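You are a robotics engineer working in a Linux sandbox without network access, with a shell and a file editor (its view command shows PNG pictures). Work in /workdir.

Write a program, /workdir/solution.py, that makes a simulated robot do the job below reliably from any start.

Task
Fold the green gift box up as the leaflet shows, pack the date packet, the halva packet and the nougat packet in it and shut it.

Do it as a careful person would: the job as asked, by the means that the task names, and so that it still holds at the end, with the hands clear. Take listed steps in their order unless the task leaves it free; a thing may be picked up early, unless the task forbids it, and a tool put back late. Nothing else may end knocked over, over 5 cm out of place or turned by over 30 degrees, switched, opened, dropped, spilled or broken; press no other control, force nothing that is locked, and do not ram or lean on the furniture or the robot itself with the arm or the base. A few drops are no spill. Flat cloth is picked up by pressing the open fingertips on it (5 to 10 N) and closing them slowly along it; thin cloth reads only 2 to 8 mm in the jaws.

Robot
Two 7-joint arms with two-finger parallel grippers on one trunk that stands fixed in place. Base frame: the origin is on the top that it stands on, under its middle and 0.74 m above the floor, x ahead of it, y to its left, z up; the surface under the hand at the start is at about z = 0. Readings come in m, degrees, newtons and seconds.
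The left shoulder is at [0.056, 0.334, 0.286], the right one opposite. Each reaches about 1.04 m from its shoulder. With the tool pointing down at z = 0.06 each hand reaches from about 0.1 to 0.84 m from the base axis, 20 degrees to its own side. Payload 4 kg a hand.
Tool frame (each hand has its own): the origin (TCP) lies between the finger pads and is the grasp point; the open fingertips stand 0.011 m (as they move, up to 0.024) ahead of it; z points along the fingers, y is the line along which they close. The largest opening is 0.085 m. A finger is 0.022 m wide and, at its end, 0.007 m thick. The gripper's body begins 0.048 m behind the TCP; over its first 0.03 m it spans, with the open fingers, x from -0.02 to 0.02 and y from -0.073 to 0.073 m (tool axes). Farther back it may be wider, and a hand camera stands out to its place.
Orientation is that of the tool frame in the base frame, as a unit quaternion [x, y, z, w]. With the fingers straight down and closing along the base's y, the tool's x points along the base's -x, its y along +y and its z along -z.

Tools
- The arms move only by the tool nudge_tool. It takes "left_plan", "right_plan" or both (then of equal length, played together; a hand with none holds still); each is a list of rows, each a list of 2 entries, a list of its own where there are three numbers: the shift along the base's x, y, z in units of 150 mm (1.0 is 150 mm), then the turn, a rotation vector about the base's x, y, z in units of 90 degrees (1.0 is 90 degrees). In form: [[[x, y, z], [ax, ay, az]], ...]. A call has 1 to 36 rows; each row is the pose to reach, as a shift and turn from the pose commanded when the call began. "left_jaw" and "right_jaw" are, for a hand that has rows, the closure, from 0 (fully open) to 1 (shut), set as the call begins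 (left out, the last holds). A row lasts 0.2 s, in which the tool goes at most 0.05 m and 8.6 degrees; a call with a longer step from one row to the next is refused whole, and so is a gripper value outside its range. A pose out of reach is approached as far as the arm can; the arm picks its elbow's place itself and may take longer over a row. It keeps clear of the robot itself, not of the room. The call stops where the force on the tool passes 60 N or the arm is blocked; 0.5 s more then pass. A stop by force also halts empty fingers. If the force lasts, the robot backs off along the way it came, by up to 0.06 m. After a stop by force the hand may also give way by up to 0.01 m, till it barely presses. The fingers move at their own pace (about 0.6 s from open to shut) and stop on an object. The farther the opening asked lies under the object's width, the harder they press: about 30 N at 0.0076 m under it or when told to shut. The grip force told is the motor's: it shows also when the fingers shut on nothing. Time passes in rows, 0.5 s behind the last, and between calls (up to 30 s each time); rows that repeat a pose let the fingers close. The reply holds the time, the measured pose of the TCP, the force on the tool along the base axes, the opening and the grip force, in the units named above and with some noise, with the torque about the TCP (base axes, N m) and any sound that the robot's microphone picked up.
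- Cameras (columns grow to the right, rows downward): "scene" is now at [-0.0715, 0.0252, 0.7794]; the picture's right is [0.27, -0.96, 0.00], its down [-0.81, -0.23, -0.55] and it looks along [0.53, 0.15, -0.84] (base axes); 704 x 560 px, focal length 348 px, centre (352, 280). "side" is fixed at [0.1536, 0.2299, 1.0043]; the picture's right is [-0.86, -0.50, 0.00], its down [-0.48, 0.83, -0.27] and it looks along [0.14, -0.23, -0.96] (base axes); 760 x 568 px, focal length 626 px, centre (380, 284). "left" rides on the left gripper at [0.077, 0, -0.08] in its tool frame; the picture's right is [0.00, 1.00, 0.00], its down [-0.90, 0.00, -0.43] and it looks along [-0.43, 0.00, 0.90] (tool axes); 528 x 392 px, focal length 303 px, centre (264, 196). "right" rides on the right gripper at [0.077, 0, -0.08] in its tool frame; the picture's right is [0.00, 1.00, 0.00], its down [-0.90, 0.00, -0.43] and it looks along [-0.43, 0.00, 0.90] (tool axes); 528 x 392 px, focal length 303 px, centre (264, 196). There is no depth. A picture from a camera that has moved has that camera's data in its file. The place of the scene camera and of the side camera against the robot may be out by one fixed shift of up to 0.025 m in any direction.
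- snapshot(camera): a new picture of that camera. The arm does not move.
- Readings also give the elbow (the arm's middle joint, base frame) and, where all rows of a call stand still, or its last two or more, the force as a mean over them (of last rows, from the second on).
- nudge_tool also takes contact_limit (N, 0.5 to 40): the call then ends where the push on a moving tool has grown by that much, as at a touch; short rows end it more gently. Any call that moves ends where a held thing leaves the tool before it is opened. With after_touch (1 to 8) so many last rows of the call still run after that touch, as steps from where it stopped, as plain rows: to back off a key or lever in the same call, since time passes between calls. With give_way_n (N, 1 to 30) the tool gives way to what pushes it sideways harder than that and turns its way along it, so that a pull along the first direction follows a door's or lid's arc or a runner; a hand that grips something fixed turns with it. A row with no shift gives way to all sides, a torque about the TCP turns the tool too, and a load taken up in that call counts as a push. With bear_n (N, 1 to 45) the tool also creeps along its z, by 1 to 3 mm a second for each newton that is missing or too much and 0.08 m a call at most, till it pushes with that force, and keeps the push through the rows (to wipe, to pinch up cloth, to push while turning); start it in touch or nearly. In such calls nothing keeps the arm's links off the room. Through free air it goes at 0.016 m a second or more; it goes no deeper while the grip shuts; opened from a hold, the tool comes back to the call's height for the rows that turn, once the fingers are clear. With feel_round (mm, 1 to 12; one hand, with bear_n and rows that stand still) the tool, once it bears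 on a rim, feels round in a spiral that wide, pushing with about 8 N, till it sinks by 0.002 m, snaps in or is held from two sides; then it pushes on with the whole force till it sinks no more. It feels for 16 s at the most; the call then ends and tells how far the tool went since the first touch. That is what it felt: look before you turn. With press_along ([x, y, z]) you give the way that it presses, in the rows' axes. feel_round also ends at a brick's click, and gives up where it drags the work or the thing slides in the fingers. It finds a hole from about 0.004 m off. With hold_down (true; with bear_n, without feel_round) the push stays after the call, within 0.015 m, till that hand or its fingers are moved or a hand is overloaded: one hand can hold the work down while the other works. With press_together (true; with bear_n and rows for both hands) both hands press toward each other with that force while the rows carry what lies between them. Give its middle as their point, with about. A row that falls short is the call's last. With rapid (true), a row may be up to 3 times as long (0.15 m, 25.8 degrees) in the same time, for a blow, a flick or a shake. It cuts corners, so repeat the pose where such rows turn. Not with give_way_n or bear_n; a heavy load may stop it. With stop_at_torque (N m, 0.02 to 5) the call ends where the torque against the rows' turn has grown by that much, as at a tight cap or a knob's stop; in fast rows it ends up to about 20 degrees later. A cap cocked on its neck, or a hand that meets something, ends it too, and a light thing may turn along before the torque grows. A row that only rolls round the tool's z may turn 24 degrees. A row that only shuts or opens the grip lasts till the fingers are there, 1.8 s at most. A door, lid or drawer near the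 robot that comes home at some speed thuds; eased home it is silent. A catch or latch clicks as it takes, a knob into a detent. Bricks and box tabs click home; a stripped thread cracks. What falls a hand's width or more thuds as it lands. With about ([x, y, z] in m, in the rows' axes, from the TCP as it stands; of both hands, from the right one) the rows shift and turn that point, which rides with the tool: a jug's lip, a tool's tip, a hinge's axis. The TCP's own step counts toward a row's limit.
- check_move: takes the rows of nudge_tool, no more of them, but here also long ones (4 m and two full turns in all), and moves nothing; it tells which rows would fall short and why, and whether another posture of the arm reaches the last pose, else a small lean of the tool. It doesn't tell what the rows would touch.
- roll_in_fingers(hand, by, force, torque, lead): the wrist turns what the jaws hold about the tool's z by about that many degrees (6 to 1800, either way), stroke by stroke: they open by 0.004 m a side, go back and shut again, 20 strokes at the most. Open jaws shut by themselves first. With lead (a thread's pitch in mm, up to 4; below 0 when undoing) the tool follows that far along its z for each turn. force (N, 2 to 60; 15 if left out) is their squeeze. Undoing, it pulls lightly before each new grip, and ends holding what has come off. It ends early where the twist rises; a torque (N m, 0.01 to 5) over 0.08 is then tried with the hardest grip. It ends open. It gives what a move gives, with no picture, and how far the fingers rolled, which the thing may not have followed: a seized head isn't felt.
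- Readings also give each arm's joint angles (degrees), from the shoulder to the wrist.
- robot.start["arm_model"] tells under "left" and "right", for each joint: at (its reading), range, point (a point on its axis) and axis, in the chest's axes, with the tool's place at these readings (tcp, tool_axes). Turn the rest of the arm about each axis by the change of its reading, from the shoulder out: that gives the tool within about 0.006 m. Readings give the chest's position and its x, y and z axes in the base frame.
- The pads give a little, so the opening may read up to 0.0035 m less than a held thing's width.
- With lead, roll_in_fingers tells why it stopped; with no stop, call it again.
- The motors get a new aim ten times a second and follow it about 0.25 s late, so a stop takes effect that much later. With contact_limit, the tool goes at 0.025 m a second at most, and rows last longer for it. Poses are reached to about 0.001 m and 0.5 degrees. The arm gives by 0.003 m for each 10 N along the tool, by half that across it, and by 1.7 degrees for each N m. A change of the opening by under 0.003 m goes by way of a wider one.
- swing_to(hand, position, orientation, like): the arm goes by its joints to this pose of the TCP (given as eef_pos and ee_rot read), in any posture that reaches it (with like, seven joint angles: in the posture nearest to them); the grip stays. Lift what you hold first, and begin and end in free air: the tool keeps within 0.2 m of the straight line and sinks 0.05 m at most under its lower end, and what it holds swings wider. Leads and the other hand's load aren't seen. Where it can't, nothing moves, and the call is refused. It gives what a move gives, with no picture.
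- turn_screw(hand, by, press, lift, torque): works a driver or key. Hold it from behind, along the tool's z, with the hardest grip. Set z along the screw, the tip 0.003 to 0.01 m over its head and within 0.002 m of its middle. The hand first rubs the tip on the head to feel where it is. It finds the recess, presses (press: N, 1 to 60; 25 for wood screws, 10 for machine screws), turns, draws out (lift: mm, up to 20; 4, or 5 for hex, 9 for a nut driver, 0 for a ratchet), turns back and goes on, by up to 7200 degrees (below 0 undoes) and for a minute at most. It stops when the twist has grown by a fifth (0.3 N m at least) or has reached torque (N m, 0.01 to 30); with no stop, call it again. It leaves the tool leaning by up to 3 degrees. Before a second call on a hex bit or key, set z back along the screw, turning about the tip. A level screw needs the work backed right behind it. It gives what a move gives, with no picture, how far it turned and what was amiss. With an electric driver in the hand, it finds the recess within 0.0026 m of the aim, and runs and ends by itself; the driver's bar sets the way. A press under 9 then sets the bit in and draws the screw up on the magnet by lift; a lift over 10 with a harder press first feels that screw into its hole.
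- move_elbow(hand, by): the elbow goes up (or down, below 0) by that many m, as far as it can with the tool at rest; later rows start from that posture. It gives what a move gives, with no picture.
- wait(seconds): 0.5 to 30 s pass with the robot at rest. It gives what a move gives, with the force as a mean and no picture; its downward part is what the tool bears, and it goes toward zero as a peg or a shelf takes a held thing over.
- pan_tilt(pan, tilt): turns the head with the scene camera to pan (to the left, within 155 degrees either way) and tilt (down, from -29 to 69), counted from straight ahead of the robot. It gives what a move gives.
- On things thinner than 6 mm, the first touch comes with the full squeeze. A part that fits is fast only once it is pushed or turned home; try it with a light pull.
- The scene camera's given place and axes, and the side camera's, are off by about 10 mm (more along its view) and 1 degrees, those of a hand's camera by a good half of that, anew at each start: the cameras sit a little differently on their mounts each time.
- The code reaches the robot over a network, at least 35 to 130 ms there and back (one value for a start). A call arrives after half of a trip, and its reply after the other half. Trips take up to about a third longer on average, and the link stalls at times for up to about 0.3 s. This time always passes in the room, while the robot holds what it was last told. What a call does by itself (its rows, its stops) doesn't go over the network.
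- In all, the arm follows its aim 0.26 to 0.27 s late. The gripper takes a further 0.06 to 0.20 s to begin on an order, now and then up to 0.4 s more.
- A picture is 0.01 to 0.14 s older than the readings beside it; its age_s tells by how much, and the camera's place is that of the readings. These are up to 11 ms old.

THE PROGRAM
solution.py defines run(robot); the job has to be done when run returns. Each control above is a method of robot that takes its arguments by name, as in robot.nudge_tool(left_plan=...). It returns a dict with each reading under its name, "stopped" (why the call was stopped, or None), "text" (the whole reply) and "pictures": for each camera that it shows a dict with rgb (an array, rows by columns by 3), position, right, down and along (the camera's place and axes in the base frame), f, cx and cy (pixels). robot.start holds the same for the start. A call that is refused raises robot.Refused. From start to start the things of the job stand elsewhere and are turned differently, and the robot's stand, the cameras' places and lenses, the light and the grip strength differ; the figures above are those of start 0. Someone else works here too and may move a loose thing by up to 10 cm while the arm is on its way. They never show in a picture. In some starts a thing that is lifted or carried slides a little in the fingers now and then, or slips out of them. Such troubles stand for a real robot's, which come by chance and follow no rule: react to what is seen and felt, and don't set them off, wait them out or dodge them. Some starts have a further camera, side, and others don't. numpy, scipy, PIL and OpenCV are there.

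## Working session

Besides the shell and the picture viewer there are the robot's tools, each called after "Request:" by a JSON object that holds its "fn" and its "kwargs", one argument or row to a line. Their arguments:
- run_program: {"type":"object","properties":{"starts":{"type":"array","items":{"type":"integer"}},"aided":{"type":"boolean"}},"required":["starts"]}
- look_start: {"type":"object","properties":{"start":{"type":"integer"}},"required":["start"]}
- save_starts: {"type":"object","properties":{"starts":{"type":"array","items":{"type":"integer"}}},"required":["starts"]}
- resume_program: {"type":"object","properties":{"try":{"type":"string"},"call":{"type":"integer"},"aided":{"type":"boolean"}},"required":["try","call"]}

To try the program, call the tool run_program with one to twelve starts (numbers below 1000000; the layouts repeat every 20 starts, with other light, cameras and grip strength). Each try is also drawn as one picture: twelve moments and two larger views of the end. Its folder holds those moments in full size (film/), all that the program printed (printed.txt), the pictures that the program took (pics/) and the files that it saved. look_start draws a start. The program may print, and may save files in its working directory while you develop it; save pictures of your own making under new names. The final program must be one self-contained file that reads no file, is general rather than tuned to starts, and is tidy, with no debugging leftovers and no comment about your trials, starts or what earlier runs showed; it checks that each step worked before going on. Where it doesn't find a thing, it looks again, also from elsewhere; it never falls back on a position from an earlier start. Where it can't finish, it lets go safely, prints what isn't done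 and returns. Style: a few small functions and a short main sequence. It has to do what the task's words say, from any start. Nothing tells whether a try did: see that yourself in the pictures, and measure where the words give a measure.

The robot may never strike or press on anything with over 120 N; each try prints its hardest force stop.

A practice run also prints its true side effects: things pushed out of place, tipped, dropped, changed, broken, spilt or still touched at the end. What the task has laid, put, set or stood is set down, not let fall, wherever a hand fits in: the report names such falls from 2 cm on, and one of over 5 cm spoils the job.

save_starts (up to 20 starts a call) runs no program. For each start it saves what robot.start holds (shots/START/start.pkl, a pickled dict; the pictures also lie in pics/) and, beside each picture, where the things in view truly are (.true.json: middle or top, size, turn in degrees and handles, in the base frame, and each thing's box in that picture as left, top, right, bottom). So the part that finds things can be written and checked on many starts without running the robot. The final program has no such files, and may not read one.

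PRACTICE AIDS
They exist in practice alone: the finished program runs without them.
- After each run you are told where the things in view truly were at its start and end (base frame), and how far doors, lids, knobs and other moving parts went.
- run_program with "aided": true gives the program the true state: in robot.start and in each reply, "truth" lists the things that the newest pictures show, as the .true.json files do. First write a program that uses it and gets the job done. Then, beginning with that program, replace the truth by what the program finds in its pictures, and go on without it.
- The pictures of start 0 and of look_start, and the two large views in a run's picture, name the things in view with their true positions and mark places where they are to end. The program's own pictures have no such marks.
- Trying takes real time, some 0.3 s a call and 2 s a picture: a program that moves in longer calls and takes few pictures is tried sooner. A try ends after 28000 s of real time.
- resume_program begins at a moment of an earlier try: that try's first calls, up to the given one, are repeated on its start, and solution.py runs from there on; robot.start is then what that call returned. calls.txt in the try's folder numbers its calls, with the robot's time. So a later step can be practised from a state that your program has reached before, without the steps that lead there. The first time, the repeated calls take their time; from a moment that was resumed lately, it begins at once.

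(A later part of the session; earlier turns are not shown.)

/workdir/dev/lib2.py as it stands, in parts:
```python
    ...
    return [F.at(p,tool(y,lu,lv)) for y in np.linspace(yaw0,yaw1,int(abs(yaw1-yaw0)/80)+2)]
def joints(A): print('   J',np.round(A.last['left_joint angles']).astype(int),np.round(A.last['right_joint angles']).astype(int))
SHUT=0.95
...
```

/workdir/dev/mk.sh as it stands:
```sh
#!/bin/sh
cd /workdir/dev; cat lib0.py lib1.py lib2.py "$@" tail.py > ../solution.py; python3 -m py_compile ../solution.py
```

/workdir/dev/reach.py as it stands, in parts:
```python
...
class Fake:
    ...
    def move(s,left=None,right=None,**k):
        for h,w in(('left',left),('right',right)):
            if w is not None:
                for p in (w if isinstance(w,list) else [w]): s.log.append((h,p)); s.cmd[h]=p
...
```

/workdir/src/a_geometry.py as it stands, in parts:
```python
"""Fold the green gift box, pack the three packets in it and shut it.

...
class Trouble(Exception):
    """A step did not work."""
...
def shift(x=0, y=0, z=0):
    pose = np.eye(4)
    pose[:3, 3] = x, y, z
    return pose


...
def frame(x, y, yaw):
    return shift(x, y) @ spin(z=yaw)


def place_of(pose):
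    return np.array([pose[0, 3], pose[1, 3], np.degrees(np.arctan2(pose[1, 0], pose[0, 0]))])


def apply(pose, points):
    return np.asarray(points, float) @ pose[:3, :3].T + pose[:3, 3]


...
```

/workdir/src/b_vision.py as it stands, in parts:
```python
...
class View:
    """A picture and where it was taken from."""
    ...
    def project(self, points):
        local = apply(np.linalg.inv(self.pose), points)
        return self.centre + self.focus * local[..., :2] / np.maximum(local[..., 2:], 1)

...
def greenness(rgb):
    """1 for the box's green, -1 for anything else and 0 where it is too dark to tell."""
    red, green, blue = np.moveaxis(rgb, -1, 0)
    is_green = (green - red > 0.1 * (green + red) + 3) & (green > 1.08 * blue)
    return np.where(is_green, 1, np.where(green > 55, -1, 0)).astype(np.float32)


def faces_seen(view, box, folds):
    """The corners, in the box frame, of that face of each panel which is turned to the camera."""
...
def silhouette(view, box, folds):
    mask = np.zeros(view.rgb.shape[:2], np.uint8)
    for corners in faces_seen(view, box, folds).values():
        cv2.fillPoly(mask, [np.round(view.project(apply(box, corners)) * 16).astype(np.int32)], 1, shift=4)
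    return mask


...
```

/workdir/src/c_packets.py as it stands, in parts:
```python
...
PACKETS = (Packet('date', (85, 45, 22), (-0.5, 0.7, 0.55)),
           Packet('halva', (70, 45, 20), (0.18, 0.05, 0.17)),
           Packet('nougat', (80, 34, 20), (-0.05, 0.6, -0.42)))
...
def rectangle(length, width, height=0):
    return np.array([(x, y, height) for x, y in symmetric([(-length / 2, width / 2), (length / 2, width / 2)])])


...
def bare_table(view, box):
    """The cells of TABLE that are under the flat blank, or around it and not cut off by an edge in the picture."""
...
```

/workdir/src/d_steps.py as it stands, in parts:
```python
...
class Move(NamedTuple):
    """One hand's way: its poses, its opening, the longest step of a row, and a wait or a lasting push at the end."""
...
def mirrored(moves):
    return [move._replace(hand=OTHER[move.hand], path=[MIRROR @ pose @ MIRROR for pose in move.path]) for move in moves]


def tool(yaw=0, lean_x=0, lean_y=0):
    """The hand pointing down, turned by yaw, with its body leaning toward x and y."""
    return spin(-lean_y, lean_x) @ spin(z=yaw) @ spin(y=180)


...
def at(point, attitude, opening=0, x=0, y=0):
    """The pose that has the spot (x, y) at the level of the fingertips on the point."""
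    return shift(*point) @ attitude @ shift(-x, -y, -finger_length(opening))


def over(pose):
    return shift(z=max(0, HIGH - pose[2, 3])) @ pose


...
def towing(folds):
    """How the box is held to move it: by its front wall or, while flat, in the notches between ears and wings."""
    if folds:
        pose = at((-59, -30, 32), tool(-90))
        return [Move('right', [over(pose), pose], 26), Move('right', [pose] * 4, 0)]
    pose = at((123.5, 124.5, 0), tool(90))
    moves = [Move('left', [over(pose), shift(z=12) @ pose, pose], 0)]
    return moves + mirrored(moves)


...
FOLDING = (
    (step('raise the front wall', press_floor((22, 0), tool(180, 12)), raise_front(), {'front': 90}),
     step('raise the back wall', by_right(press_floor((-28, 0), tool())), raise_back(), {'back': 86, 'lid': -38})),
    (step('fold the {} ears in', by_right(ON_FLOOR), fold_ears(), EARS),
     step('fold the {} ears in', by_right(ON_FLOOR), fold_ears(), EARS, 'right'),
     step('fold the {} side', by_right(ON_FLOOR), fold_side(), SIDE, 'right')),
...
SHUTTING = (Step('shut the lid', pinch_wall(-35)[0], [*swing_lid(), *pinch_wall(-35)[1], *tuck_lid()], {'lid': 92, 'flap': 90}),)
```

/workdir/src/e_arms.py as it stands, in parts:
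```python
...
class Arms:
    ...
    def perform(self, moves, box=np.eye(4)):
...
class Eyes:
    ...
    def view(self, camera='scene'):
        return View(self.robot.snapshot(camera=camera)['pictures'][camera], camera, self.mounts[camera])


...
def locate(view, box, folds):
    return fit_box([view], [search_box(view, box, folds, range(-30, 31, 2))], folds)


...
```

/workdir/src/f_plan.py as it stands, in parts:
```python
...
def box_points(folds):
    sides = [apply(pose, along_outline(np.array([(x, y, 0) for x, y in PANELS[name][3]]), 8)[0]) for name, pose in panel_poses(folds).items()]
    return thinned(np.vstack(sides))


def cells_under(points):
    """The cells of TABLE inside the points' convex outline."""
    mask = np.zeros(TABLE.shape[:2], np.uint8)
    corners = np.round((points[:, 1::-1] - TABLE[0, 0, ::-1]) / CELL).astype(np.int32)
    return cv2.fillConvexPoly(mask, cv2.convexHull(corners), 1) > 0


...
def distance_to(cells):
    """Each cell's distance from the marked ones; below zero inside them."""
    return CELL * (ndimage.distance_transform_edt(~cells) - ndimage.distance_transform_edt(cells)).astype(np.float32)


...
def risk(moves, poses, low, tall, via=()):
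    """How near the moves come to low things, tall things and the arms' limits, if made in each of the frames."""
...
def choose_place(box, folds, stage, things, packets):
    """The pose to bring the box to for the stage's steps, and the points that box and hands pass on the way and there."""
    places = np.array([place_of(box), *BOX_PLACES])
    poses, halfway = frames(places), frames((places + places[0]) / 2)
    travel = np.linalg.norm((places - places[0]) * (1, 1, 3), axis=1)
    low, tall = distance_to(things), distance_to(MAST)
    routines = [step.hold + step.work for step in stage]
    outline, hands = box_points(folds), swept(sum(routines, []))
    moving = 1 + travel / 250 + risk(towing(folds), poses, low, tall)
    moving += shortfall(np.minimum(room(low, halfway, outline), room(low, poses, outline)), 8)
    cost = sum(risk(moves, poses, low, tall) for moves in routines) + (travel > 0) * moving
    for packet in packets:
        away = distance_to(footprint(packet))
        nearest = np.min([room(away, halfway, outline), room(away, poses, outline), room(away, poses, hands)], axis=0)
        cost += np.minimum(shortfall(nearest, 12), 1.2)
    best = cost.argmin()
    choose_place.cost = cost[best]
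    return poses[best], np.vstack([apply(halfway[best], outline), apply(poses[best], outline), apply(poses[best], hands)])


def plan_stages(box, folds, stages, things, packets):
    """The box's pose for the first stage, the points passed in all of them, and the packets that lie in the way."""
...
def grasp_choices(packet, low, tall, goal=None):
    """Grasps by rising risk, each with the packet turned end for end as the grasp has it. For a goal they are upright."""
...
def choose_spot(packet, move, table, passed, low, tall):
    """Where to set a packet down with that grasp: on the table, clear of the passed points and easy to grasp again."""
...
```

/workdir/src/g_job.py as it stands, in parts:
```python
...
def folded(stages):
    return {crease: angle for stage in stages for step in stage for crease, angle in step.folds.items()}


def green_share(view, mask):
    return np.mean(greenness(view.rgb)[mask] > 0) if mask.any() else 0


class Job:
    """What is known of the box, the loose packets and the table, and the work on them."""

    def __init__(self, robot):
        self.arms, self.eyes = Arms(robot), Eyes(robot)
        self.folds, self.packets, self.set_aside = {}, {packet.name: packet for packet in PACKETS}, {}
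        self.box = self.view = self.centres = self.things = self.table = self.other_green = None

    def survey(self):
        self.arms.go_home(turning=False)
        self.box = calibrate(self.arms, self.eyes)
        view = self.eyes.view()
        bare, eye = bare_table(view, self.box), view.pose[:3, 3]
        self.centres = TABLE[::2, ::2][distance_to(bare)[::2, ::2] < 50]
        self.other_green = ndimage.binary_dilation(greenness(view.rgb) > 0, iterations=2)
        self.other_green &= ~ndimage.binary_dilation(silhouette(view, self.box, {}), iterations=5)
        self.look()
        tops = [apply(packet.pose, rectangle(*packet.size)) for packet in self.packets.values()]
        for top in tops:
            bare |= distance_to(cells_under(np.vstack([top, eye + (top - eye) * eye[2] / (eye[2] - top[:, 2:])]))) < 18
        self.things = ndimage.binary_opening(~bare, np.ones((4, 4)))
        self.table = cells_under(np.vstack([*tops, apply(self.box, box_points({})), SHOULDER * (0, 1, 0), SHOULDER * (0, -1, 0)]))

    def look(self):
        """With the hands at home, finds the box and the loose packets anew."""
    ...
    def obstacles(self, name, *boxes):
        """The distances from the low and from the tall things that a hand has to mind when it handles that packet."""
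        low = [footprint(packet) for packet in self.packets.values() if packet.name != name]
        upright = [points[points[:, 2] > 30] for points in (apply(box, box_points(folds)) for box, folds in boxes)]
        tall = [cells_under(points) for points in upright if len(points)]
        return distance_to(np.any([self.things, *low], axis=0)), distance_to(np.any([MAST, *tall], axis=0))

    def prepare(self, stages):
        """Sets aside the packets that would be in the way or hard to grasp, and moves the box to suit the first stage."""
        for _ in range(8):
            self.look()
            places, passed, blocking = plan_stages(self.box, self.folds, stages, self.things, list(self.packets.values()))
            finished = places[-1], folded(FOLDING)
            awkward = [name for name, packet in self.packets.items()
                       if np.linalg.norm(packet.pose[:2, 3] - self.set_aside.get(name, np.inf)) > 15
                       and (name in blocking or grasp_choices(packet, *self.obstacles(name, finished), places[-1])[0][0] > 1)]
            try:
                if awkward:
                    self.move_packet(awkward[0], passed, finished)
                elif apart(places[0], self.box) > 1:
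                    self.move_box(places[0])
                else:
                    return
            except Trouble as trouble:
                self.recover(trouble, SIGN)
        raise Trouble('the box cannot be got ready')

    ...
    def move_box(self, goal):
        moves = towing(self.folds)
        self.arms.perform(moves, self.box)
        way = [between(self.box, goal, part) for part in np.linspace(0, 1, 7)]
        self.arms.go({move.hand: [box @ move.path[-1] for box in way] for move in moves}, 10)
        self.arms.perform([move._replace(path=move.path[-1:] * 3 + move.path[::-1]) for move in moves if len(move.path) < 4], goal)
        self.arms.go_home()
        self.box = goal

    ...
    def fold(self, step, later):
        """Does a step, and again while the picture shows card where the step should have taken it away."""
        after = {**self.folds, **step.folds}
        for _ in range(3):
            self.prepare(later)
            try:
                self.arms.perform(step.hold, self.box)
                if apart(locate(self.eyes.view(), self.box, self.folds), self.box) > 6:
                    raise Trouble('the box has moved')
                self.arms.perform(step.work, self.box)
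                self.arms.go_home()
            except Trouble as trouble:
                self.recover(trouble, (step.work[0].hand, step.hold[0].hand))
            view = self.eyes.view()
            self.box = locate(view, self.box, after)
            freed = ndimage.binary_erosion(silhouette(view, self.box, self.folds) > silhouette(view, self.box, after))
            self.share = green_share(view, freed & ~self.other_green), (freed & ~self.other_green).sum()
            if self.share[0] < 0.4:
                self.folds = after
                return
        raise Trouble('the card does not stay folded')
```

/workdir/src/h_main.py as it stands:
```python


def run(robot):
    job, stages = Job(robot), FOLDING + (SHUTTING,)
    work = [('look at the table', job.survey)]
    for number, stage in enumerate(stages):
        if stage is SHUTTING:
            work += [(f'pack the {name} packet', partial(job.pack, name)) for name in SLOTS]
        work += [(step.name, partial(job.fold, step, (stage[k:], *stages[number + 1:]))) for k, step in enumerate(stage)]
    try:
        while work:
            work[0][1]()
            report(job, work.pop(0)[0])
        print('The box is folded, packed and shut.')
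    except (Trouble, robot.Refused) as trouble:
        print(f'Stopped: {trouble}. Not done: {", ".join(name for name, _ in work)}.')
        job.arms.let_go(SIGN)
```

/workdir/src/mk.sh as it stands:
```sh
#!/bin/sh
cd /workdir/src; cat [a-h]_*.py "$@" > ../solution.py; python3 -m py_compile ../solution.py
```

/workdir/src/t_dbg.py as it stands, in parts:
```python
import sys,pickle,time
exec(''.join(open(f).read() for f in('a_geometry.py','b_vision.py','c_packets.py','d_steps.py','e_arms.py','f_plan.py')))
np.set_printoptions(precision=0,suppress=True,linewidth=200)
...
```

```bash
cd /workdir/src; python3 - <<'EOF'
s=open('d_steps.py').read()
s=s.replace('''        return [Move('right', [over(pose), pose], 26), Move('right', [pose] * 4, 0)]
    pose = at((123.5, 124.5, 0), tool(90))
    moves = [Move('left', [over(pose), shift(z=12) @ pose, pose], 0)]
    return moves + mirrored(moves)''','''        return [Move('right', [over(pose), pose], 26), Move('right', [pose] * 4, 0)], [Move('right', [pose] * 3 + [over(pose)], 26)]
    pose = at((123.5, 124.5, 0), tool(90))
    down, up = Move('left', [over(pose), shift(z=12) @ pose, pose], 0), Move('left', [over(pose)])
    return [[move, *mirrored([move])] for move in (down, up)]''')
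open('d_steps.py','w').write(s)
s=open('f_plan.py').read()
s=s.replace("risk(towing(folds), poses","risk(towing(folds)[0], poses")
open('f_plan.py','w').write(s)
s=open('g_job.py').read()
s=s.replace('''        moves = towing(self.folds)
        self.arms.perform(moves, self.box)''','''        grip, release = towing(self.folds)
        self.arms.perform(grip, self.box)''').replace("for box in way] for move in moves}","for box in way] for move in grip}").replace("[move._replace(path=move.path[-1:] * 3 + move.path[::-1]) for move in moves if len(move.path) < 4]","release")
open('g_job.py','w').write(s)
EOF
cat > z_dev.py <<'EOF'


import pickle, time
np.set_printoptions(precision=0, suppress=True, linewidth=170)
TRUTH = {}
PREV = {}
LOG = []
class Spy:
    def __init__(s, robot):
        s._r = robot; s.start = robot.start; s.Refused = robot.Refused; s.n = 0; s.t = 0; s.note(robot.start); s.fmax = 0
    def note(s, r):
        for t in r.get('truth') or []: TRUTH[t['name']] = t
        s.t = r.get('time', s.t); s.last = r
    def __getattr__(s, k):
        f = getattr(s._r, k)
        def g(**a):
            r = f(**a); s.n += 1
            if isinstance(r, dict):
                s.note(r)
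                LOG.append('%d %s t=%s %s | %s' % (s.n, k, r.get('time'), {q: v for q, v in a.items() if 'plan' not in q}, r['text'].replace('\n', '; ')))
            return r
        return g
def truebox():
    t = TRUTH['green gift box']; return frame(t['centre'][0]*1000, t['centre'][1]*1000, t['yaw']+90)
def truepacket(name):
    t = TRUTH[name + ' packet']; return shift(z=t['centre'][2]*1000) @ frame(t['centre'][0]*1000, t['centre'][1]*1000, t['yaw'])
def angles():
    A = {''.join(w[0] for w in k[15:].split()): t['now'] for k, t in TRUTH.items() if 'now' in t and k.startswith('green')}
    d = {k: v for k, v in A.items() if abs(v-PREV.get(k, 0)) > 2.5}; PREV.update(d)
    return ' '.join('%s=%.0f' % kv for kv in sorted(d.items()))
def f1(a): return '(' + ' '.join('%.1f' % v for v in a) + ')'
def f0(a): return '(' + ' '.join('%.0f' % v for v in a) + ')'
def err(box): return f1(place_of(np.linalg.inv(box) @ truebox())) if 'green gift box' in TRUTH else ''
def keep(name, thing): pickle.dump(thing, open(name+'.pkl', 'wb'))
def note(*a):
    LOG.append('#### ' + ' '.join(map(str, a))); open('log.txt', 'w').write('\n'.join(LOG))
def report(job, name):
    r = job.arms.robot; extra = ''
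    if name.startswith('pack') and TRUTH:
        job.eyes.view(); extra = ' '.join(p.name[0] + f0(place_of(np.linalg.inv(truebox()) @ truepacket(p.name))) for p in PACKETS if p.name not in job.packets)
    line = '%d t%.0f %s: %s e%s %s %s c%d %s' % (r.n, r.t, name.replace('fold the ', ''), f0(place_of(job.box)), err(job.box), angles(), f1(getattr(job, 'share', [])), job.arms.clicks, extra)
    job.share = []
    print(line); note(line)
    keep('state_%03d' % r.n, {k: v for k, v in job.__dict__.items() if k in ('box', 'folds', 'centres', 'things', 'table', 'other_green', 'set_aside')} | dict(mounts=job.eyes.mounts, packets={k: p.pose for k, p in job.packets.items()}))
def traced(name):
    f = getattr(Job, name)
    def g(job, *a):
        n = job.arms.robot.n; r = f(job, *a)
        if name == 'move_box': job.look(); line = 'tow %s off %s' % (f0(place_of(a[0])), f0(place_of(np.linalg.inv(a[0]) @ job.box)))
        if name == 'move_packet': line = 'aside %s %s %.1f' % (a[0], f0(place_of(job.packets[a[0]].pose)), choose_spot.cost)
        if name == 'search': line = 'search %s %s' % (a[0].name, f0(place_of(r.pose)))
        if name == 'pick_up': line = 'pick %s %s %s' % (a[0], r[0].hand, f1((place_of(np.linalg.inv(r[1].pose) @ truepacket(a[0])) + 90) % 180 - 90) if TRUTH else '')
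        if name == 'recover': line = 'recovered'
        print('  %d %s' % (n, line)); note(line); return r
    setattr(Job, name, g)
for _n in ('move_box', 'move_packet', 'search', 'pick_up', 'recover'): traced(_n)
_run = run
def run(robot):
    try: _run(Spy(robot))
    finally: note('end')
EOF
./mk.sh z_dev.py; cat > t_plan.py <<'EOF'
import sys,pickle,time
exec(''.join(open(f).read() for f in('a_geometry.py','b_vision.py','c_packets.py','d_steps.py','e_arms.py','f_plan.py','g_job.py')))
np.set_printoptions(precision=0,suppress=True,linewidth=200)
D=pickle.load(open('/tmp/D.pkl','rb')); ims=[]
def maps(n):
    d=D[n]; v=View(d['pic'],'scene',d['mount']); bare=bare_table(v,d['box']); P=[p._replace(pose=d['packets'][p.name]) for p in PACKETS]
    for p in P:
        top=apply(p.pose,rectangle(*p.size)); e=v.pose[:3,3]; bare|=distance_to(cells_under(np.vstack([top,e+(top-e)*e[2]/(e[2]-p.size[2])])))<18
    table=cells_under(np.vstack([apply(d['box'],box_points({})),*[apply(p.pose,rectangle(*p.size)) for p in P],[(0,334,0),(0,-334,0)]]))
    return ndimage.binary_opening(~bare,np.ones((4,4))),table,P,d['box']
if __name__=='__main__':
  for n in map(int,sys.argv[1:]):
    J=Job.__new__(Job); J.things,J.table,P,box=maps(n); J.packets={p.name:p for p in P}; t=time.time(); out='%2d %s'%(n,place_of(box))
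    costs=[]; cp=choose_place
    def choose_place(*a):
        r=cp(*a); costs.append(choose_place.cost); return r
    places,passed,blocking=plan_stages(box,{},FOLDING+(SHUTTING,),J.things,P); choose_place=cp; fin=places[-1],folded(FOLDING); t=time.time()-t
    for a,b,c in zip([box]+places,places,costs): out+=' | %s %.1f'%(place_of(b).astype(int) if not np.allclose(a,b) else '=',c)
    for p in P:
        g=grasp_choices(p,*J.obstacles(p.name,fin),places[-1])[0][0]
        if p.name in blocking or g>1:
            c,m,p=grasp_choices(p,*J.obstacles(p.name,(box,{})))[0]; spot=choose_spot(p,m,J.table,passed,*J.obstacles(p.name,(box,{}),fin)); J.packets[p.name]=p._replace(pose=spot)
            out+='\n      %s %s %s %.1f -> %s %.1f then %.1f'%('block' if p.name in blocking else 'awk%.0f'%g,p.name,m.hand,c,place_of(spot),choose_spot.cost,grasp_choices(J.packets[p.name],*J.obstacles(p.name,fin),places[-1])[0][0])
    print(out,'%.0fs'%t,flush=True)
EOF
(python3 t_plan.py 0 1 2 3 4 5 6 7 8 9 > /tmp/p1.txt 2>&1 &  python3 t_plan.py 10 11 12 13 14 15 16 17 18 19 > /tmp/p2.txt 2>&1; wait); cat /tmp/p1.txt /tmp/p2.txt
```

```text
 0 [296. 107.  -3.] | [285 100   0] 1.1 | [345 100   0] 2.1 | [390  60   0] 1.3 | = 0.0 | [375  40  -9] 1.2 | = 0.0 10s
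 1 [323.  88. -15.] | [285 100   0] 1.2 | [360  80  -9] 1.9 | = 0.0 | = 0.0 | = 0.2 | = 0.0 10s
 2 [288.  86.  -1.] | = 0.2 | [345 120   0] 2.5 | [360 100  -9] 1.1 | = 0.0 | [345  80  -9] 1.1 | = 0.0
      block halva right 0.2 -> [ 110.  180. -120.] 0.9 then 0.0 9s
 3 [285. 133.   8.] | [270 120   9] 1.1 | [375 100   9] 3.2 | [390  80   0] 1.2 | = 0.0 | [360  60  -9] 1.2 | = 0.0
      awk2 date left 1.0 -> [510. 320. 120.] 0.0 then -0.1
      block halva right -0.1 -> [ 90. 200. -90.] 1.1 then 0.1 9s
 4 [302.  65.  26.] | [285 120   0] 1.4 | [360 120  -9] 1.4 | [360 100  -9] 1.1 | = 0.4 | [345  80  -9] 1.1 | = 0.0
      awk30 nougat right 2.6 -> [ 90. 200.  30.] 0.3 then 0.1 11s
 5 [334.  67.   9.] | [300 120   9] 1.3 | [345 100   0] 1.3 | [360 100  -9] 1.1 | = 0.0 | [345  80  -9] 1.1 | = 0.0 11s
 6 [326. 113.   2.] | [285 120   0] 1.2 | [345 100   0] 2.5 | [360 100  -9] 1.1 | = 0.0 | [345  80  -9] 1.1 | = 0.0
      block date left -0.1 -> [150. -80. -60.] 1.0 then 0.1
      awk38 nougat left 2.5 -> [  90. -140.  -30.] 0.3 then 0.1 10s
 7 [347. 102.  32.] | [270 180   0] 1.6 | [345 160  -9] 1.3 | [360 140  -9] 1.1 | [345 140  -9] 1.1 | [315 160 -27] 1.3 | = 0.0 10s
 8 [302. 120. -17.] | [285 140  -9] 1.1 | [360 120  -9] 2.5 | [360 100  -9] 1.1 | = 0.0 | [330 100  -9] 1.1 | = 0.0
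      block nougat right -0.1 -> [150. -60. -90.] 0.9 then -0.1 10s
 9 [291. 194.  18.] | [255 180   9] 2.4 | [345 200  -9] 2.6 | = 0.0 | [345 200   0] 1.1 | [330 120  -9] 1.6 | = 0.0
      block date left -0.1 -> [170. -60. -90.] 1.1 then -0.1
      block nougat right 1.4 -> [  90. -100. -120.] 9.9 then 0.1 7s
10 [250. 214. -20.] | [255 160  18] 1.7 | [345 140   0] 2.6 | [360 140  -9] 1.1 | [345 160  -9] 1.1 | [330 120 -18] 1.2 | = 0.0
      block halva right -0.1 -> [ 130. -100.  -90.] 8.6 then 0.1
      awk22 nougat right 3.1 -> [ 210.  -80. -180.] 2.1 then -0.1 8s
11 [312.  48.   3.] | [270  80   0] 1.2 | [345 100   0] 3.7 | [360 100  -9] 1.1 | = 0.0 | [345  80  -9] 1.1 | = 0.0
      block date left -0.1 -> [ 150. -160.  -90.] 1.2 then 0.1
      block halva right -0.1 -> [  90.  180. -120.] 0.9 then 0.0 8s
12 [315. 125.   1.] | [285 120   0] 1.1 | [345 100   0] 1.3 | [360 100  -9] 1.1 | = 0.0 | [360 100 -18] 1.1 | = 0.0
      awk7 nougat right 0.3 -> [110. -40. 150.] 0.0 then -0.1 11s
13 [352. 124.  33.] | [285 220   0] 1.7 | [345 200   0] 1.9 | [345 200  -9] 1.1 | = 0.0 | [315 160 -18] 2.1 | = 0.4
      awk10 nougat right 0.9 -> [  90.   80. -150.] 0.0 then -0.0 9s
14 [325. 358. -26.] | [315 240 -27] 6.5 | [345 300  -9] 1.3 | [345 300   0] 1.1 | [330 280   0] 1.1 | [330 140  -9] 3.8 | = 0.2
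      block halva right -0.0 -> [ 170.  -20. -120.] 0.6 then -0.1 8s
15 [278. 127.  27.] | [285 120   9] 1.2 | [345 140  -9] 1.4 | [360 100  -9] 1.2 | = 0.0 | [345  80  -9] 1.1 | = 0.0 10s
16 [297. 141.  -9.] | = 0.3 | [345 120  -9] 2.6 | [345 100 -18] 1.1 | = 0.1 | [360 100 -18] 1.1 | = 0.0
      block date left -0.1 -> [ 190. -140. -180.] 1.1 then 0.1
      awk1 nougat right 0.2 -> [150. -60.  60.] 0.1 then -0.1 10s
17 [266. 274. -24.] | [255 200 -27] 2.6 | [345 220  -9] 2.6 | = 0.1 | = 0.5 | [315 160 -27] 1.3 | = 0.0
      block date left -0.2 -> [ 110. -100.   60.] 1.3 then 0.1
      block halva right -0.0 -> [ 90. 120. -30.] 16.6 then 0.0
      awk2 nougat right 1.5 -> [170. -40. 150.] 9.1 then 1.1 7s
18 [262. 147.  28.] | [285 140  27] 1.1 | [345 160  -9] 3.4 | [360 140  -9] 1.1 | = 0.0 | [330 100  -9] 1.2 | = 0.0
      block date left -0.1 -> [190. -60. -60.] 1.1 then -0.1
      awk22 halva right -0.1 -> [ 90. 120. -90.] 3.4 then 0.0
      awk4 nougat right 3.1 -> [ 470.  -60. -120.] 3.5 then 1.7 9s
19 [325.  76. -11.] | [285 100   0] 1.2 | [345 100   0] 1.3 | [360 100  -9] 1.1 | = 0.0 | [345  80  -9] 1.1 | = 0.0 9s
```

Request:
{"fn": "run_program", "kwargs": {
  "starts": [0],
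  "aided": true
}}

```text
start 0: the program ran to its end; ended at 378 s after 123 calls; force stops 2, the hardest at 60 N; side effects: none; picture: runs/037_start0/film.png
truly, at the start (base frame, m): green gift box middle [0.296, 0.107, 0.002], turned -93.0 degrees; date packet middle [0.484, 0.315, 0.011], turned 0.0 degrees; green gift box inside top [0.3, 0.107, 0.003], turned -93.0 degrees; halva packet middle [0.55, -0.092, 0.01], turned -25.0 degrees; nougat packet middle [0.166, -0.127, 0.01], turned -169.0 degrees; brass thumb nut middle [0.495, -0.205, 0.007], turned 0.0 degrees; green gift box right lid wing middle [0.466, -0.01, 0.002], turned to 0.0 degrees (shut 90.0, open 0.0); tea glass middle [0.42, -0.28, 0.038], turned 0.0 degrees; green gift box right back ear middle [0.376, -0.018, 0.002], turned to 0.0 degrees (shut 90.0, open 0.0); wooden handle bar middle [0.335, -0.2, 0.007], turned 0.0 degrees; tea glass middle [0.5, -0.285, 0.038], turned 0.0 degrees; green gift box right inner wall middle [0.286, -0.084, 0.002], turned to 0.0 degrees (shut 90.0, open 0.0); green gift box right wall top middle [0.287, -0.053, 0.002], turned to 0.0 degrees (shut 90.0, open 0.0); green gift box left lid wing middle [0.477, 0.206, 0.002], turned to 0.0 degrees (shut 90.0, open 0.0); green gift box right outer wall middle [0.289, -0.02, 0.002], turned to -0.0 degrees (shut 90.0, open 0.0); green gift box left back ear middle [0.388, 0.223, 0.002], turned to 0.0 degrees (shut 90.0, open 0.0)
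truly, at the end (base frame, m): green gift box middle [0.27, 0.111, 0.002], turned -91.0 degrees; date packet middle [0.484, 0.315, 0.011], turned 0.0 degrees; green gift box inside top [0.274, 0.111, 0.003], turned -91.0 degrees; halva packet middle [0.55, -0.092, 0.01], turned -25.0 degrees; nougat packet middle [0.166, -0.127, 0.01], turned -169.0 degrees; tea glass middle [0.42, -0.28, 0.038], turned 0.0 degrees; wooden handle bar middle [0.335, -0.2, 0.007], turned 0.0 degrees; tea glass middle [0.422, -0.36, 0.038], turned 0.0 degrees; tea glass middle [0.5, -0.285, 0.038], turned 0.0 degrees; wooden tea carrier middle [0.29, -0.405, 0.065], turned -90.0 degrees; green gift box right lid wing middle [0.369, 0.001, 0.104], turned to 1.2 degrees (shut 90.0, open 0.0); brass thumb nut middle [0.495, -0.205, 0.007], turned 0.0 degrees; tea glass middle [0.502, -0.365, 0.038], turned 0.0 degrees; tea glass middle [0.42, -0.44, 0.038], turned 0.0 degrees; green gift box right inner wall middle [0.267, -0.081, 0.002], turned to -0.0 degrees (shut 90.0, open 0.0); green gift box right wall top middle [0.267, -0.049, 0.002], turned to -0.1 degrees (shut 90.0, open 0.0)
truly, parts that move: green gift box right lid wing turns from 90 (shut) to 0 (open) degrees: 0 at the start, 0 to 6.6 on the way, 1.2 at the end; green gift box right back ear turns from 90 (shut) to 0 (open) degrees: 0 at the start, -63.8 to 0 on the way, -37 at the end; green gift box right inner wall turns from 90 (shut) to 0 (open) degrees: 0 at the start, 0 to 0 on the way, -0 at the end; green gift box right wall top turns from 90 (shut) to 0 (open) degrees: 0 at the start, -0.1 to 0 on the way, -0.1 at the end; green gift box left lid wing turns from 90 (shut) to 0 (open) degrees: 0 at the start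, 0 to 6.6 on the way, 1.2 at the end; green gift box right outer wall turns from 90 (shut) to 0 (open) degrees: -0 at the start, -0 to 1 on the way, 0.3 at the end; green gift box left back ear turns from 90 (shut) to 0 (open) degrees: 0 at the start, -63.8 to 0 on the way, -37 at the end; green gift box left inner wall turns from 90 (shut) to 0 (open) degrees: 0 at the start, 0 to 0 on the way, -0 at the end
25 t53 look at the table: (296 107 -3) e(0.2 0.1 -0.2)  () c0 
  26 tow (285 100 0) off (3 2 -0)
53 t158 raise the front wall: (291 101 0) e(-0.2 -0.4 -0.1) fw=91 lfe=-29 rfe=-29 (0.0 2708.0) c0 
stopped in row 20 (right hand): the force on the tool passed its limit at 60 N (the readings are from after the stop); the commanded pose is now the measured one; trying again
  93 recovered
stopped in row 6 (right hand): the force on the tool passed its limit at 60 N (the readings are from after the stop); the commanded pose is now the measured one; trying again
  115 recovered
Stopped: the card does not stay folded. Not done: raise the back wall, fold the left ears in, fold the right ears in, fold the right side, fold the left side, fold the left wing, fold the right wing, fold the flap, pack the date packet, pack the halva packet, pack the nougat packet, shut the lid.
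```

```bash
cd /workdir/runs/037_start0; ls . pics | head -60 | tr '\n' ' '; grep -nE "^(7[5-9]|8[0-9]|9[0-3]) " log.txt | cut -c1-420 | sed 's/left_wrist_torque[^;]*;//; s/_joint angles//g' | awk '{print substr($0,1,330)}'
```

```text
.: calls.txt film film.png log.txt pics printed.txt solution.py state_025.pkl state_053.pkl  pics: 000_left.json 000_left.png 000_right.json 000_right.png 000_scene.json 000_scene.png 000_side.json 000_side.png 006_scene.json 006_scene.png 009_left.json 009_left.png 011_left.json 011_left.png 014_left.json 014_left.png 020_right.json 020_right.png 023_right.json 023_right.png 025_right.json 025_right.png 030_scene.json 030_scene.png 031_scene.json 031_scene.png 032_scene.json 032_scene.png 033_scene.json 033_scene.png 045_scene.json 045_scene.png 046_scene.json 046_scene.png 051_scene.json 051_scene.png 068_scene.json 068_scene.png 069_scene.json 069_scene.png 074_scene.json 074_scene.png 099_scene.json 099_scene.png 100_scene.json 100_scene.png 105_scene.json 105_scene.png 78:75 nudge_tool t=237.0 {} | time: 237.0; left_eef_pos: [0.348, 0.5191, 0.2503]; left_ee_rot: [0.924, -0.383, 0.0, -0.002]; left_ft_force: [-0.5, -0.4, 0.2];  left_opening: 0.085; left_gripper_force: 0.0; left: [-26.7, 8.5, 7.8, 108.5, -1.2, 63.0, 80.0]; left_elbow: [0.1149, 0.3623, 0.704]; right_eef_pos: [0.3289, -0.2497, 0.23
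79:76 swing_to t=238.5 {'hand': 'left', 'position': [0.35, 0.52, 0.2501363520850167], 'like': [-40, 10, -10, 110, 0, 60, 77], 'orientation': [0.9238795325112867, -0.3826834323650899, -5.657130561438501e-17, -2.34326020266315e-17]} | time: 238.5; left_eef_pos: [0.3498, 0.5199, 0.2495]; left_ee_rot: [0.924, -0.383, -0.001, -0.001]
80:77 swing_to t=239.5 {'hand': 'right', 'position': [0.33, -0.25, 0.2501363520850167], 'like': [10, 5, -10, 118, 0, 55, 28], 'orientation': [0.9238795325112867, 0.3826834323650899, -5.657130561438501e-17, 2.34326020266315e-17]} | time: 239.5; left_eef_pos: [0.3497, 0.5197, 0.2496]; left_ee_rot: [0.924, -0.383, 0.0, -0.002]; lef
81:78 snapshot t=None {'camera': 'scene'} | taken
82:79 snapshot t=None {'camera': 'scene'} | taken
83:80 nudge_tool t=260.9 {'right_jaw': 0.9529411764705882} | time: 260.9; left_eef_pos: [0.3507, 0.5199, 0.2497]; left_ee_rot: [0.924, -0.383, 0.0, -0.002]; left_ft_force: [-0.9, -0.5, 0.5];  left_opening: 0.0849; left_gripper_force: 0.1; left: [-37.7, 9.2, -5.1, 107.7, 1.0, 63.0, 77.2]; left_elbow: [0.1115, 0.3749, 0.7001]; rig
84:81 nudge_tool t=261.7 {} | time: 261.7; left_eef_pos: [0.3507, 0.5199, 0.2497]; left_ee_rot: [0.924, -0.383, 0.0, -0.002]; left_ft_force: [0.8, -0.1, 0.6];  left_opening: 0.0849; left_gripper_force: 0.0; left: [-37.7, 9.2, -5.1, 107.7, 1.0, 63.0, 77.2]; left_elbow: [0.1115, 0.3749, 0.7001]; right_eef_pos: [0.2648, 0.1032, 0.0
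85:82 nudge_tool t=263.5 {'bear_n': 30, 'hold_down': True, 'press_along': [0, 0, -1]} | time: 263.5; left_eef_pos: [0.3507, 0.5199, 0.2498]; left_ee_rot: [0.924, -0.383, 0.001, -0.002]; left_ft_force: [-0.3, 0.1, 0.5]; left_mean force: [0.09, 0.14, -0.47];  left_opening: 0.0849; left_gripper_force: 0.0; left: [-37.7, 9.2, -5.1, 
86:83 snapshot t=None {'camera': 'scene'} | taken
87:84 nudge_tool t=269.3 {'left_jaw': 0.0} | time: 269.3; left_eef_pos: [0.5945, 0.1011, 0.0946]; left_ee_rot: [0.05, 0.999, 0.002, -0.001]; left_ft_force: [-0.6, 0.4, -0.2];  left_opening: 0.0853; left_gripper_force: 0.1; left: [5.2, 54.0, -37.4, 72.0, 33.1, 64.7, 140.7]; left_elbow: [0.3937, 0.3066, 0.533]; right_eef_pos: [0.2
88:85 nudge_tool t=270.4 {'left_jaw': 0.0} | time: 270.4; left_eef_pos: [0.595, 0.101, 0.0195]; left_ee_rot: [0.05, 0.999, 0.002, 0.0]; left_ft_force: [0.2, -0.3, 0.8];  left_opening: 0.0853; left_gripper_force: 0.0; left: [6.2, 59.8, -34.6, 74.8, 36.3, 56.4, 138.3]; left_elbow: [0.4221, 0.2992, 0.5007]; right_eef_pos: [0.2652, 
89:86 nudge_tool t=274.2 {} | time: 274.2; left_eef_pos: [0.5812, 0.1021, 0.0113]; left_ee_rot: [0.001, 1.0, 0.003, -0.002]; left_ft_force: [-1.1, -0.2, 1.1];  left_opening: 0.0853; left_gripper_force: 0.1; left: [6.8, 59.0, -32.7, 78.0, 35.4, 53.6, 131.9]; left_elbow: [0.4184, 0.2954, 0.5064]; right_eef_pos: [0.2653, 0.1044, 0.
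90:87 nudge_tool t=277.6 {} | time: 277.6; left_eef_pos: [0.4414, 0.1025, 0.2022]; left_ee_rot: [0.001, 0.988, 0.003, -0.156]; left_ft_force: [-0.2, 0.2, 0.0];  left_opening: 0.0846; left_gripper_force: 0.2; left: [2.0, 42.9, -44.3, 78.3, 17.2, 83.4, 134.6]; left_elbow: [0.3432, 0.3261, 0.5968]; right_eef_pos: [0.2653, 0.1045, 0
91:88 nudge_tool t=279.0 {'left_jaw': 0.9529411764705882} | time: 279.0; left_eef_pos: [0.4206, 0.1019, 0.2132]; left_ee_rot: [0.001, 0.985, 0.003, -0.172]; left_ft_force: [0.7, 0.1, 0.0];  left_opening: 0.0; left_gripper_force: 20.2; left: [1.5, 41.6, -45.4, 79.8, 15.2, 84.6, 134.0]; left_elbow: [0.3384, 0.3318, 0.603]; right_e
92:89 nudge_tool t=280.1 {} | time: 280.1; left_eef_pos: [0.421, 0.102, 0.2141]; left_ee_rot: [-0.062, 0.983, 0.012, -0.172]; left_ft_force: [0.3, 0.0, 0.1];  left_opening: 0.003; left_gripper_force: 0.0; left: [2.2, 40.8, -43.4, 79.8, 13.8, 84.4, 127.9]; left_elbow: [0.3307, 0.3285, 0.6053]; right_eef_pos: [0.2653, 0.1045, 0.02
93:90 nudge_tool t=285.3 {} | time: 285.3; left_eef_pos: [0.4205, 0.1015, 0.2187]; left_ee_rot: [0.983, -0.065, -0.172, 0.013]; left_ft_force: [0.3, -0.8, 1.0];  left_opening: 0.003; left_gripper_force: 0.0; left: [25.5, 33.4, -0.7, 80.6, -8.4, 84.1, -16.3]; left_elbow: [0.2713, 0.2339, 0.6364]; right_eef_pos: [0.2654, 0.1046, 0
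94:91 nudge_tool t=286.4 {} | time: 286.4; left_eef_pos: [0.3775, 0.1008, 0.2055]; left_ee_rot: [0.977, 0.002, -0.212, 0.0]; left_ft_force: [0.4, 0.8, -0.2];  left_opening: 0.003; left_gripper_force: 0.1; left: [27.1, 32.7, 0.1, 86.5, -11.0, 83.1, -23.8]; left_elbow: [0.265, 0.2301, 0.6384]; right_eef_pos: [0.2652, 0.1048, 0.026
95:92 nudge_tool t=287.6 {'left_jaw': 0.0} | time: 287.6; left_eef_pos: [0.3732, 0.1012, 0.1934]; left_ee_rot: [0.976, 0.002, -0.216, 0.0]; left_ft_force: [-0.2, 0.9, -0.2]; left_mean force: [0.31, -0.1, -0.11];  left_opening: 0.0848; left_gripper_force: 0.2; left: [27.0, 33.3, 0.0, 88.1, -11.3, 81.3, -23.3]; left_elbow: [0.2661
96:93 nudge_tool t=292.2 {} | time: 292.2; left_eef_pos: [0.3727, 0.0965, 0.0732]; left_ee_rot: [0.967, -0.051, -0.222, 0.114]; left_ft_force: [0.7, -2.0, 5.0];  left_opening: 0.0848; left_gripper_force: 0.1; left: [16.6, 43.6, -6.5, 98.8, -18.6, 59.7, -3.6]; left_elbow: [0.3396, 0.2518, 0.5907]; right_eef_pos: [0.2672, 0.1091, 
```

View /workdir/runs/037_start0/film.png

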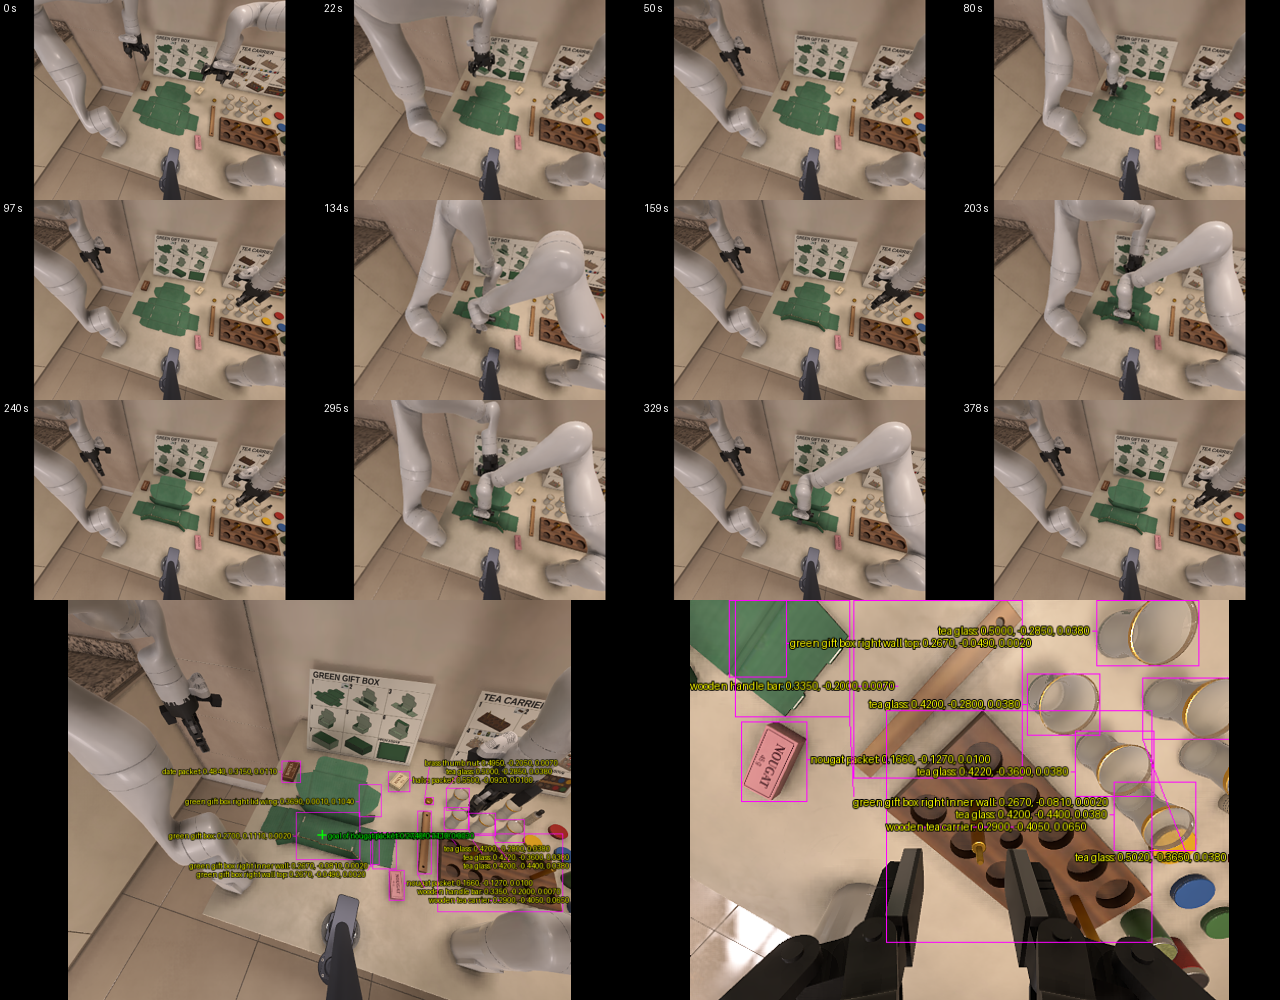

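```bash
cd /workdir/src; cat > t_lib.py <<'EOF'
import sys,pickle,time,json,glob,os,re
from PIL import Image
exec(''.join(open('/workdir/src/'+f).read() for f in('a_geometry.py','b_vision.py','c_packets.py','d_steps.py','e_arms.py','f_plan.py','g_job.py')))
np.set_printoptions(precision=1,suppress=True,linewidth=200)
def rundir(r): return glob.glob('/workdir/runs/%s*'%r)[0]
def state(r,n=None):
    fs=sorted(glob.glob(rundir(r)+'/state_*.pkl')); fs=[f for f in fs if n is None or int(f.split('_')[-1][:-4])<=n]; return pickle.load(open(fs[-1],'rb'))
def pic(r,name):
    d=rundir(r); j=json.load(open(f'{d}/pics/{name}.json')); j['rgb']=np.array(Image.open(f'{d}/pics/{name}.png').convert('RGB')); cam=name.split('_')[1]
    return View(j,cam,state(r)['mounts'][cam])
def draw(v,box,models,size=330,scale=2,centre=None):
    im=cv2.resize(np.clip(v.rgb,0,255).astype(np.uint8),None,fx=scale,fy=scale,interpolation=cv2.INTER_CUBIC)
    for folds,col in zip(models,((255,0,0),(0,0,255),(255,255,0))):
        for c in faces_seen(v,box,folds).values(): cv2.polylines(im,[np.round((v.project(apply(box,c))+.5)*scale-.5).astype(np.int32)],True,col,1)
    c=(v.project(apply(box,centre or (60,0,30)))*scale).astype(int); im=cv2.copyMakeBorder(im,size,size,size,size,0)
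    return im[c[1]:c[1]+2*size,c[0]:c[0]+2*size,::-1]
EOF
cat /workdir/runs/037_start0/pics/068_scene.json | head -c 400; python3 - <<'EOF'
from t_lib import *
v=pic('037','068_scene'); S=state('037'); a={'front':90,'back':86,'lid':-38}; b=locate(v,S['box'],a); print(place_of(b))
cv2.imwrite('../v/m.png',np.hstack([draw(v,b,[],250),draw(v,b,[S['folds'],a],250)]))
EOF
grep -E "^(6[0-9]|7[0-5]) " ../runs/037_start0/log.txt | grep -oE "^[0-9]+|t=[0-9.]+|_ft_force: [^;]*" | tr '\n' ' '
```

```text
{"position": [-0.0715, 0.0252, 0.7794], "right": [0.2734, -0.9619, 0.0], "down": [-0.8057, -0.229, -0.5463], "along": [0.5255, 0.1494, -0.8376], "f": 348.2, "cx": 352.0, "cy": 280.0, "age_s": 0.033}[291.2 101.3   0.1]
60 t=188.7 _ft_force: [-0.6, -0.1, -0.4] _ft_force: [-3.3, -7.2, 30.8] 61 t=192.5 _ft_force: [6.2, 1.1, 0.8] _ft_force: [-2.9, -7.2, 29.3] 62 t=196.7 _ft_force: [0.5, 0.2, 0.4] _ft_force: [-4.5, -7.2, 30.2] 63 t=198.1 _ft_force: [1.1, 0.5, 0.0] _ft_force: [-3.3, -6.9, 29.2] 64 t=203.1 _ft_force: [1.4, -0.1, 0.4] _ft_force: [-3.0, -7.0, 30.0] 65 t=204.9 _ft_force: [0.9, -1.1, -0.8] _ft_force: [-3.3, -6.8, 30.5] 66 t=206.1 _ft_force: [1.2, -0.2, 1.1] _ft_force: [-3.7, -7.1, 30.6] 67 t=211.2 _ft_force: [3.7, 0.8, 0.1] _ft_force: [-2.7, -5.9, 29.6] 68 t=212.3 _ft_force: [3.1, 0.8, 0.8] _ft_force: [-3.1, -5.7, 29.9] 69 t=214.5 _ft_force: [13.3, 3.2, 48.4] _ft_force: [-3.4, -5.2, 28.9] 70 t=225.1 _ft_force: [10.2, 3.1, 41.2] _ft_force: [-5.5, -5.2, 29.3] 71 t=226.4 _ft_force: [2.5, -0.4, 0.2] _ft_force: [-3.0, -4.8, 29.1] 72 t=227.9 _ft_force: [-0.3, 0.6, 0.4] _ft_force: [-3.1, -5.0, 30.2] 73 t=230.3 _ft_force: [0.9, -0.1, -1.2] _ft_force: [-2.9, -5.1, 30.2] 74 t=231.9 _ft_force: [-0.4, 0.6, -0.3] _ft_force: [0.0, 0.2, 0.1] 75 t=237.0 _ft_force: [-0.5, -0.4, 0.2] _ft_force: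 [0.8, -0.3, 0.1] 
```

View /workdir/v/m.png

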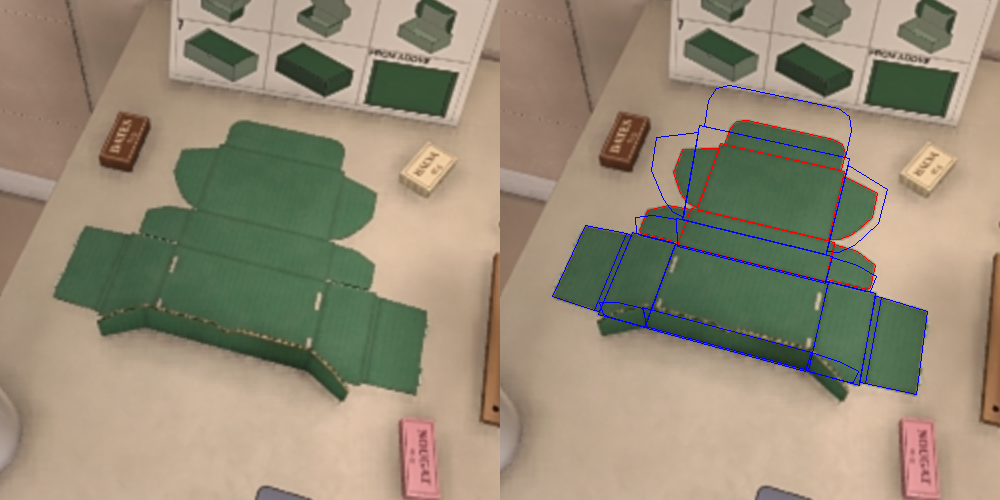

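```bash
cd /workdir/src; sed -n '1,6p;50,58p' ../runs/037_start0/calls.txt | cut -c1-150; python3 - <<'EOF'
s=open('g_job.py').read()
i=s.index('def green_share'); j=s.index('class Job')
s=s[:i]+s[j:]
i=s.index('            view = self.eyes.view()\n            self.box = locate(view, self.box, after)')
s=s[:i]+'''            if self.shows(after):
                self.folds = after
                return
        raise Trouble('the card does not stay folded')

    def shows(self, folds):
        """Whether the picture agrees better with these folds than with the present ones."""
        view = self.eyes.view()
        self.box = locate(view, self.box, folds)
        old, new = (silhouette(view, self.box, state) for state in (self.folds, folds))
        telling = ndimage.binary_opening(old != new) & ~self.other_green
        self.share = np.mean(((greenness(view.rgb) > 0) == new)[telling]), telling.sum()
        return self.share[0] > 0.5
'''
s=s.replace('"""Does a step, and again while the picture shows card where the step should have taken it away."""','"""Does a step of the leaflet, and again if the picture shows that it did not take."""')
open('g_job.py','w').write(s)
s=open('h_main.py').read()
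s=s.replace("    try:\n        while work:","    work = resume(job, work)\n    try:\n        while work:")
open('h_main.py','w').write(s)
s=open('z_dev.py').read()
s+='''
RESUME = None
def resume(job, work):
    if not RESUME: return work
    import zlib, base64
    S = pickle.loads(zlib.decompress(base64.b64decode(RESUME[0]))); job.eyes.mounts = S.pop('mounts'); P = S.pop('packets')
    job.packets = {p.name: p._replace(pose=P[p.name]) for p in PACKETS if p.name in P}; job.__dict__.update(S); job.arms.robot.n = RESUME[2]
    k = [n for n, _ in work].index(RESUME[1]); e = [n for n, _ in work].index(RESUME[3]) + 1 if RESUME[3] else None
    return work[k:e]
'''
open('z_dev.py','w').write(s)
EOF
cat > res.py <<'EOF'
# res.py RUN N 'step name' ['last step']  -> builds a dev solution that resumes after call N of that run
import sys,glob,zlib,base64,subprocess
d=glob.glob('/workdir/runs/%s*'%sys.argv[1])[0]; n=int(sys.argv[2])
b=base64.b64encode(zlib.compress(open(d+'/state_%03d.pkl'%n,'rb').read())).decode()
open('/workdir/src/x_res.py','w').write('RESUME = (%r, %r, %d, %r)\n'%(b,sys.argv[3],n,sys.argv[4] if len(sys.argv)>4 else None))
subprocess.run(['/workdir/src/mk.sh','z_dev.py','x_res.py']); print(d,len(b))
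EOF
python3 res.py 037 53 'raise the back wall'; python3 - <<'EOF'
from t_lib import *
v=pic('037','099_scene'); S=state('037'); a={'front':90,'back':86,'lid':-38}; b=locate(v,S['box'],a); print(place_of(b))
old,new=silhouette(v,b,S['folds']),silhouette(v,b,a); t=ndimage.binary_opening(old!=new)&~S['other_green']; print(np.mean(((greenness(v.rgb)>0)==new)[t]),t.sum())
cv2.imwrite('../v/m.png',np.hstack([draw(v,b,[],250),draw(v,b,[S['folds'],a],250)]))
EOF
```

```text
1 2.8 s nudge_tool
2 8.7 s swing_to
3 16.3 s swing_to
4 16.4 s snapshot
5 22.4 s nudge_tool
6 22.5 s snapshot
50 155.3 s nudge_tool
51 157.6 s swing_to
52 158.4 s swing_to
53 158.5 s snapshot
54 159.4 s snapshot
55 178.2 s nudge_tool
56 179.0 s nudge_tool
57 180.8 s nudge_tool
58 180.9 s snapshot
/workdir/runs/037_start0 29004
[291.  102.6  -0.1]
0.8287731685789939 2266
```

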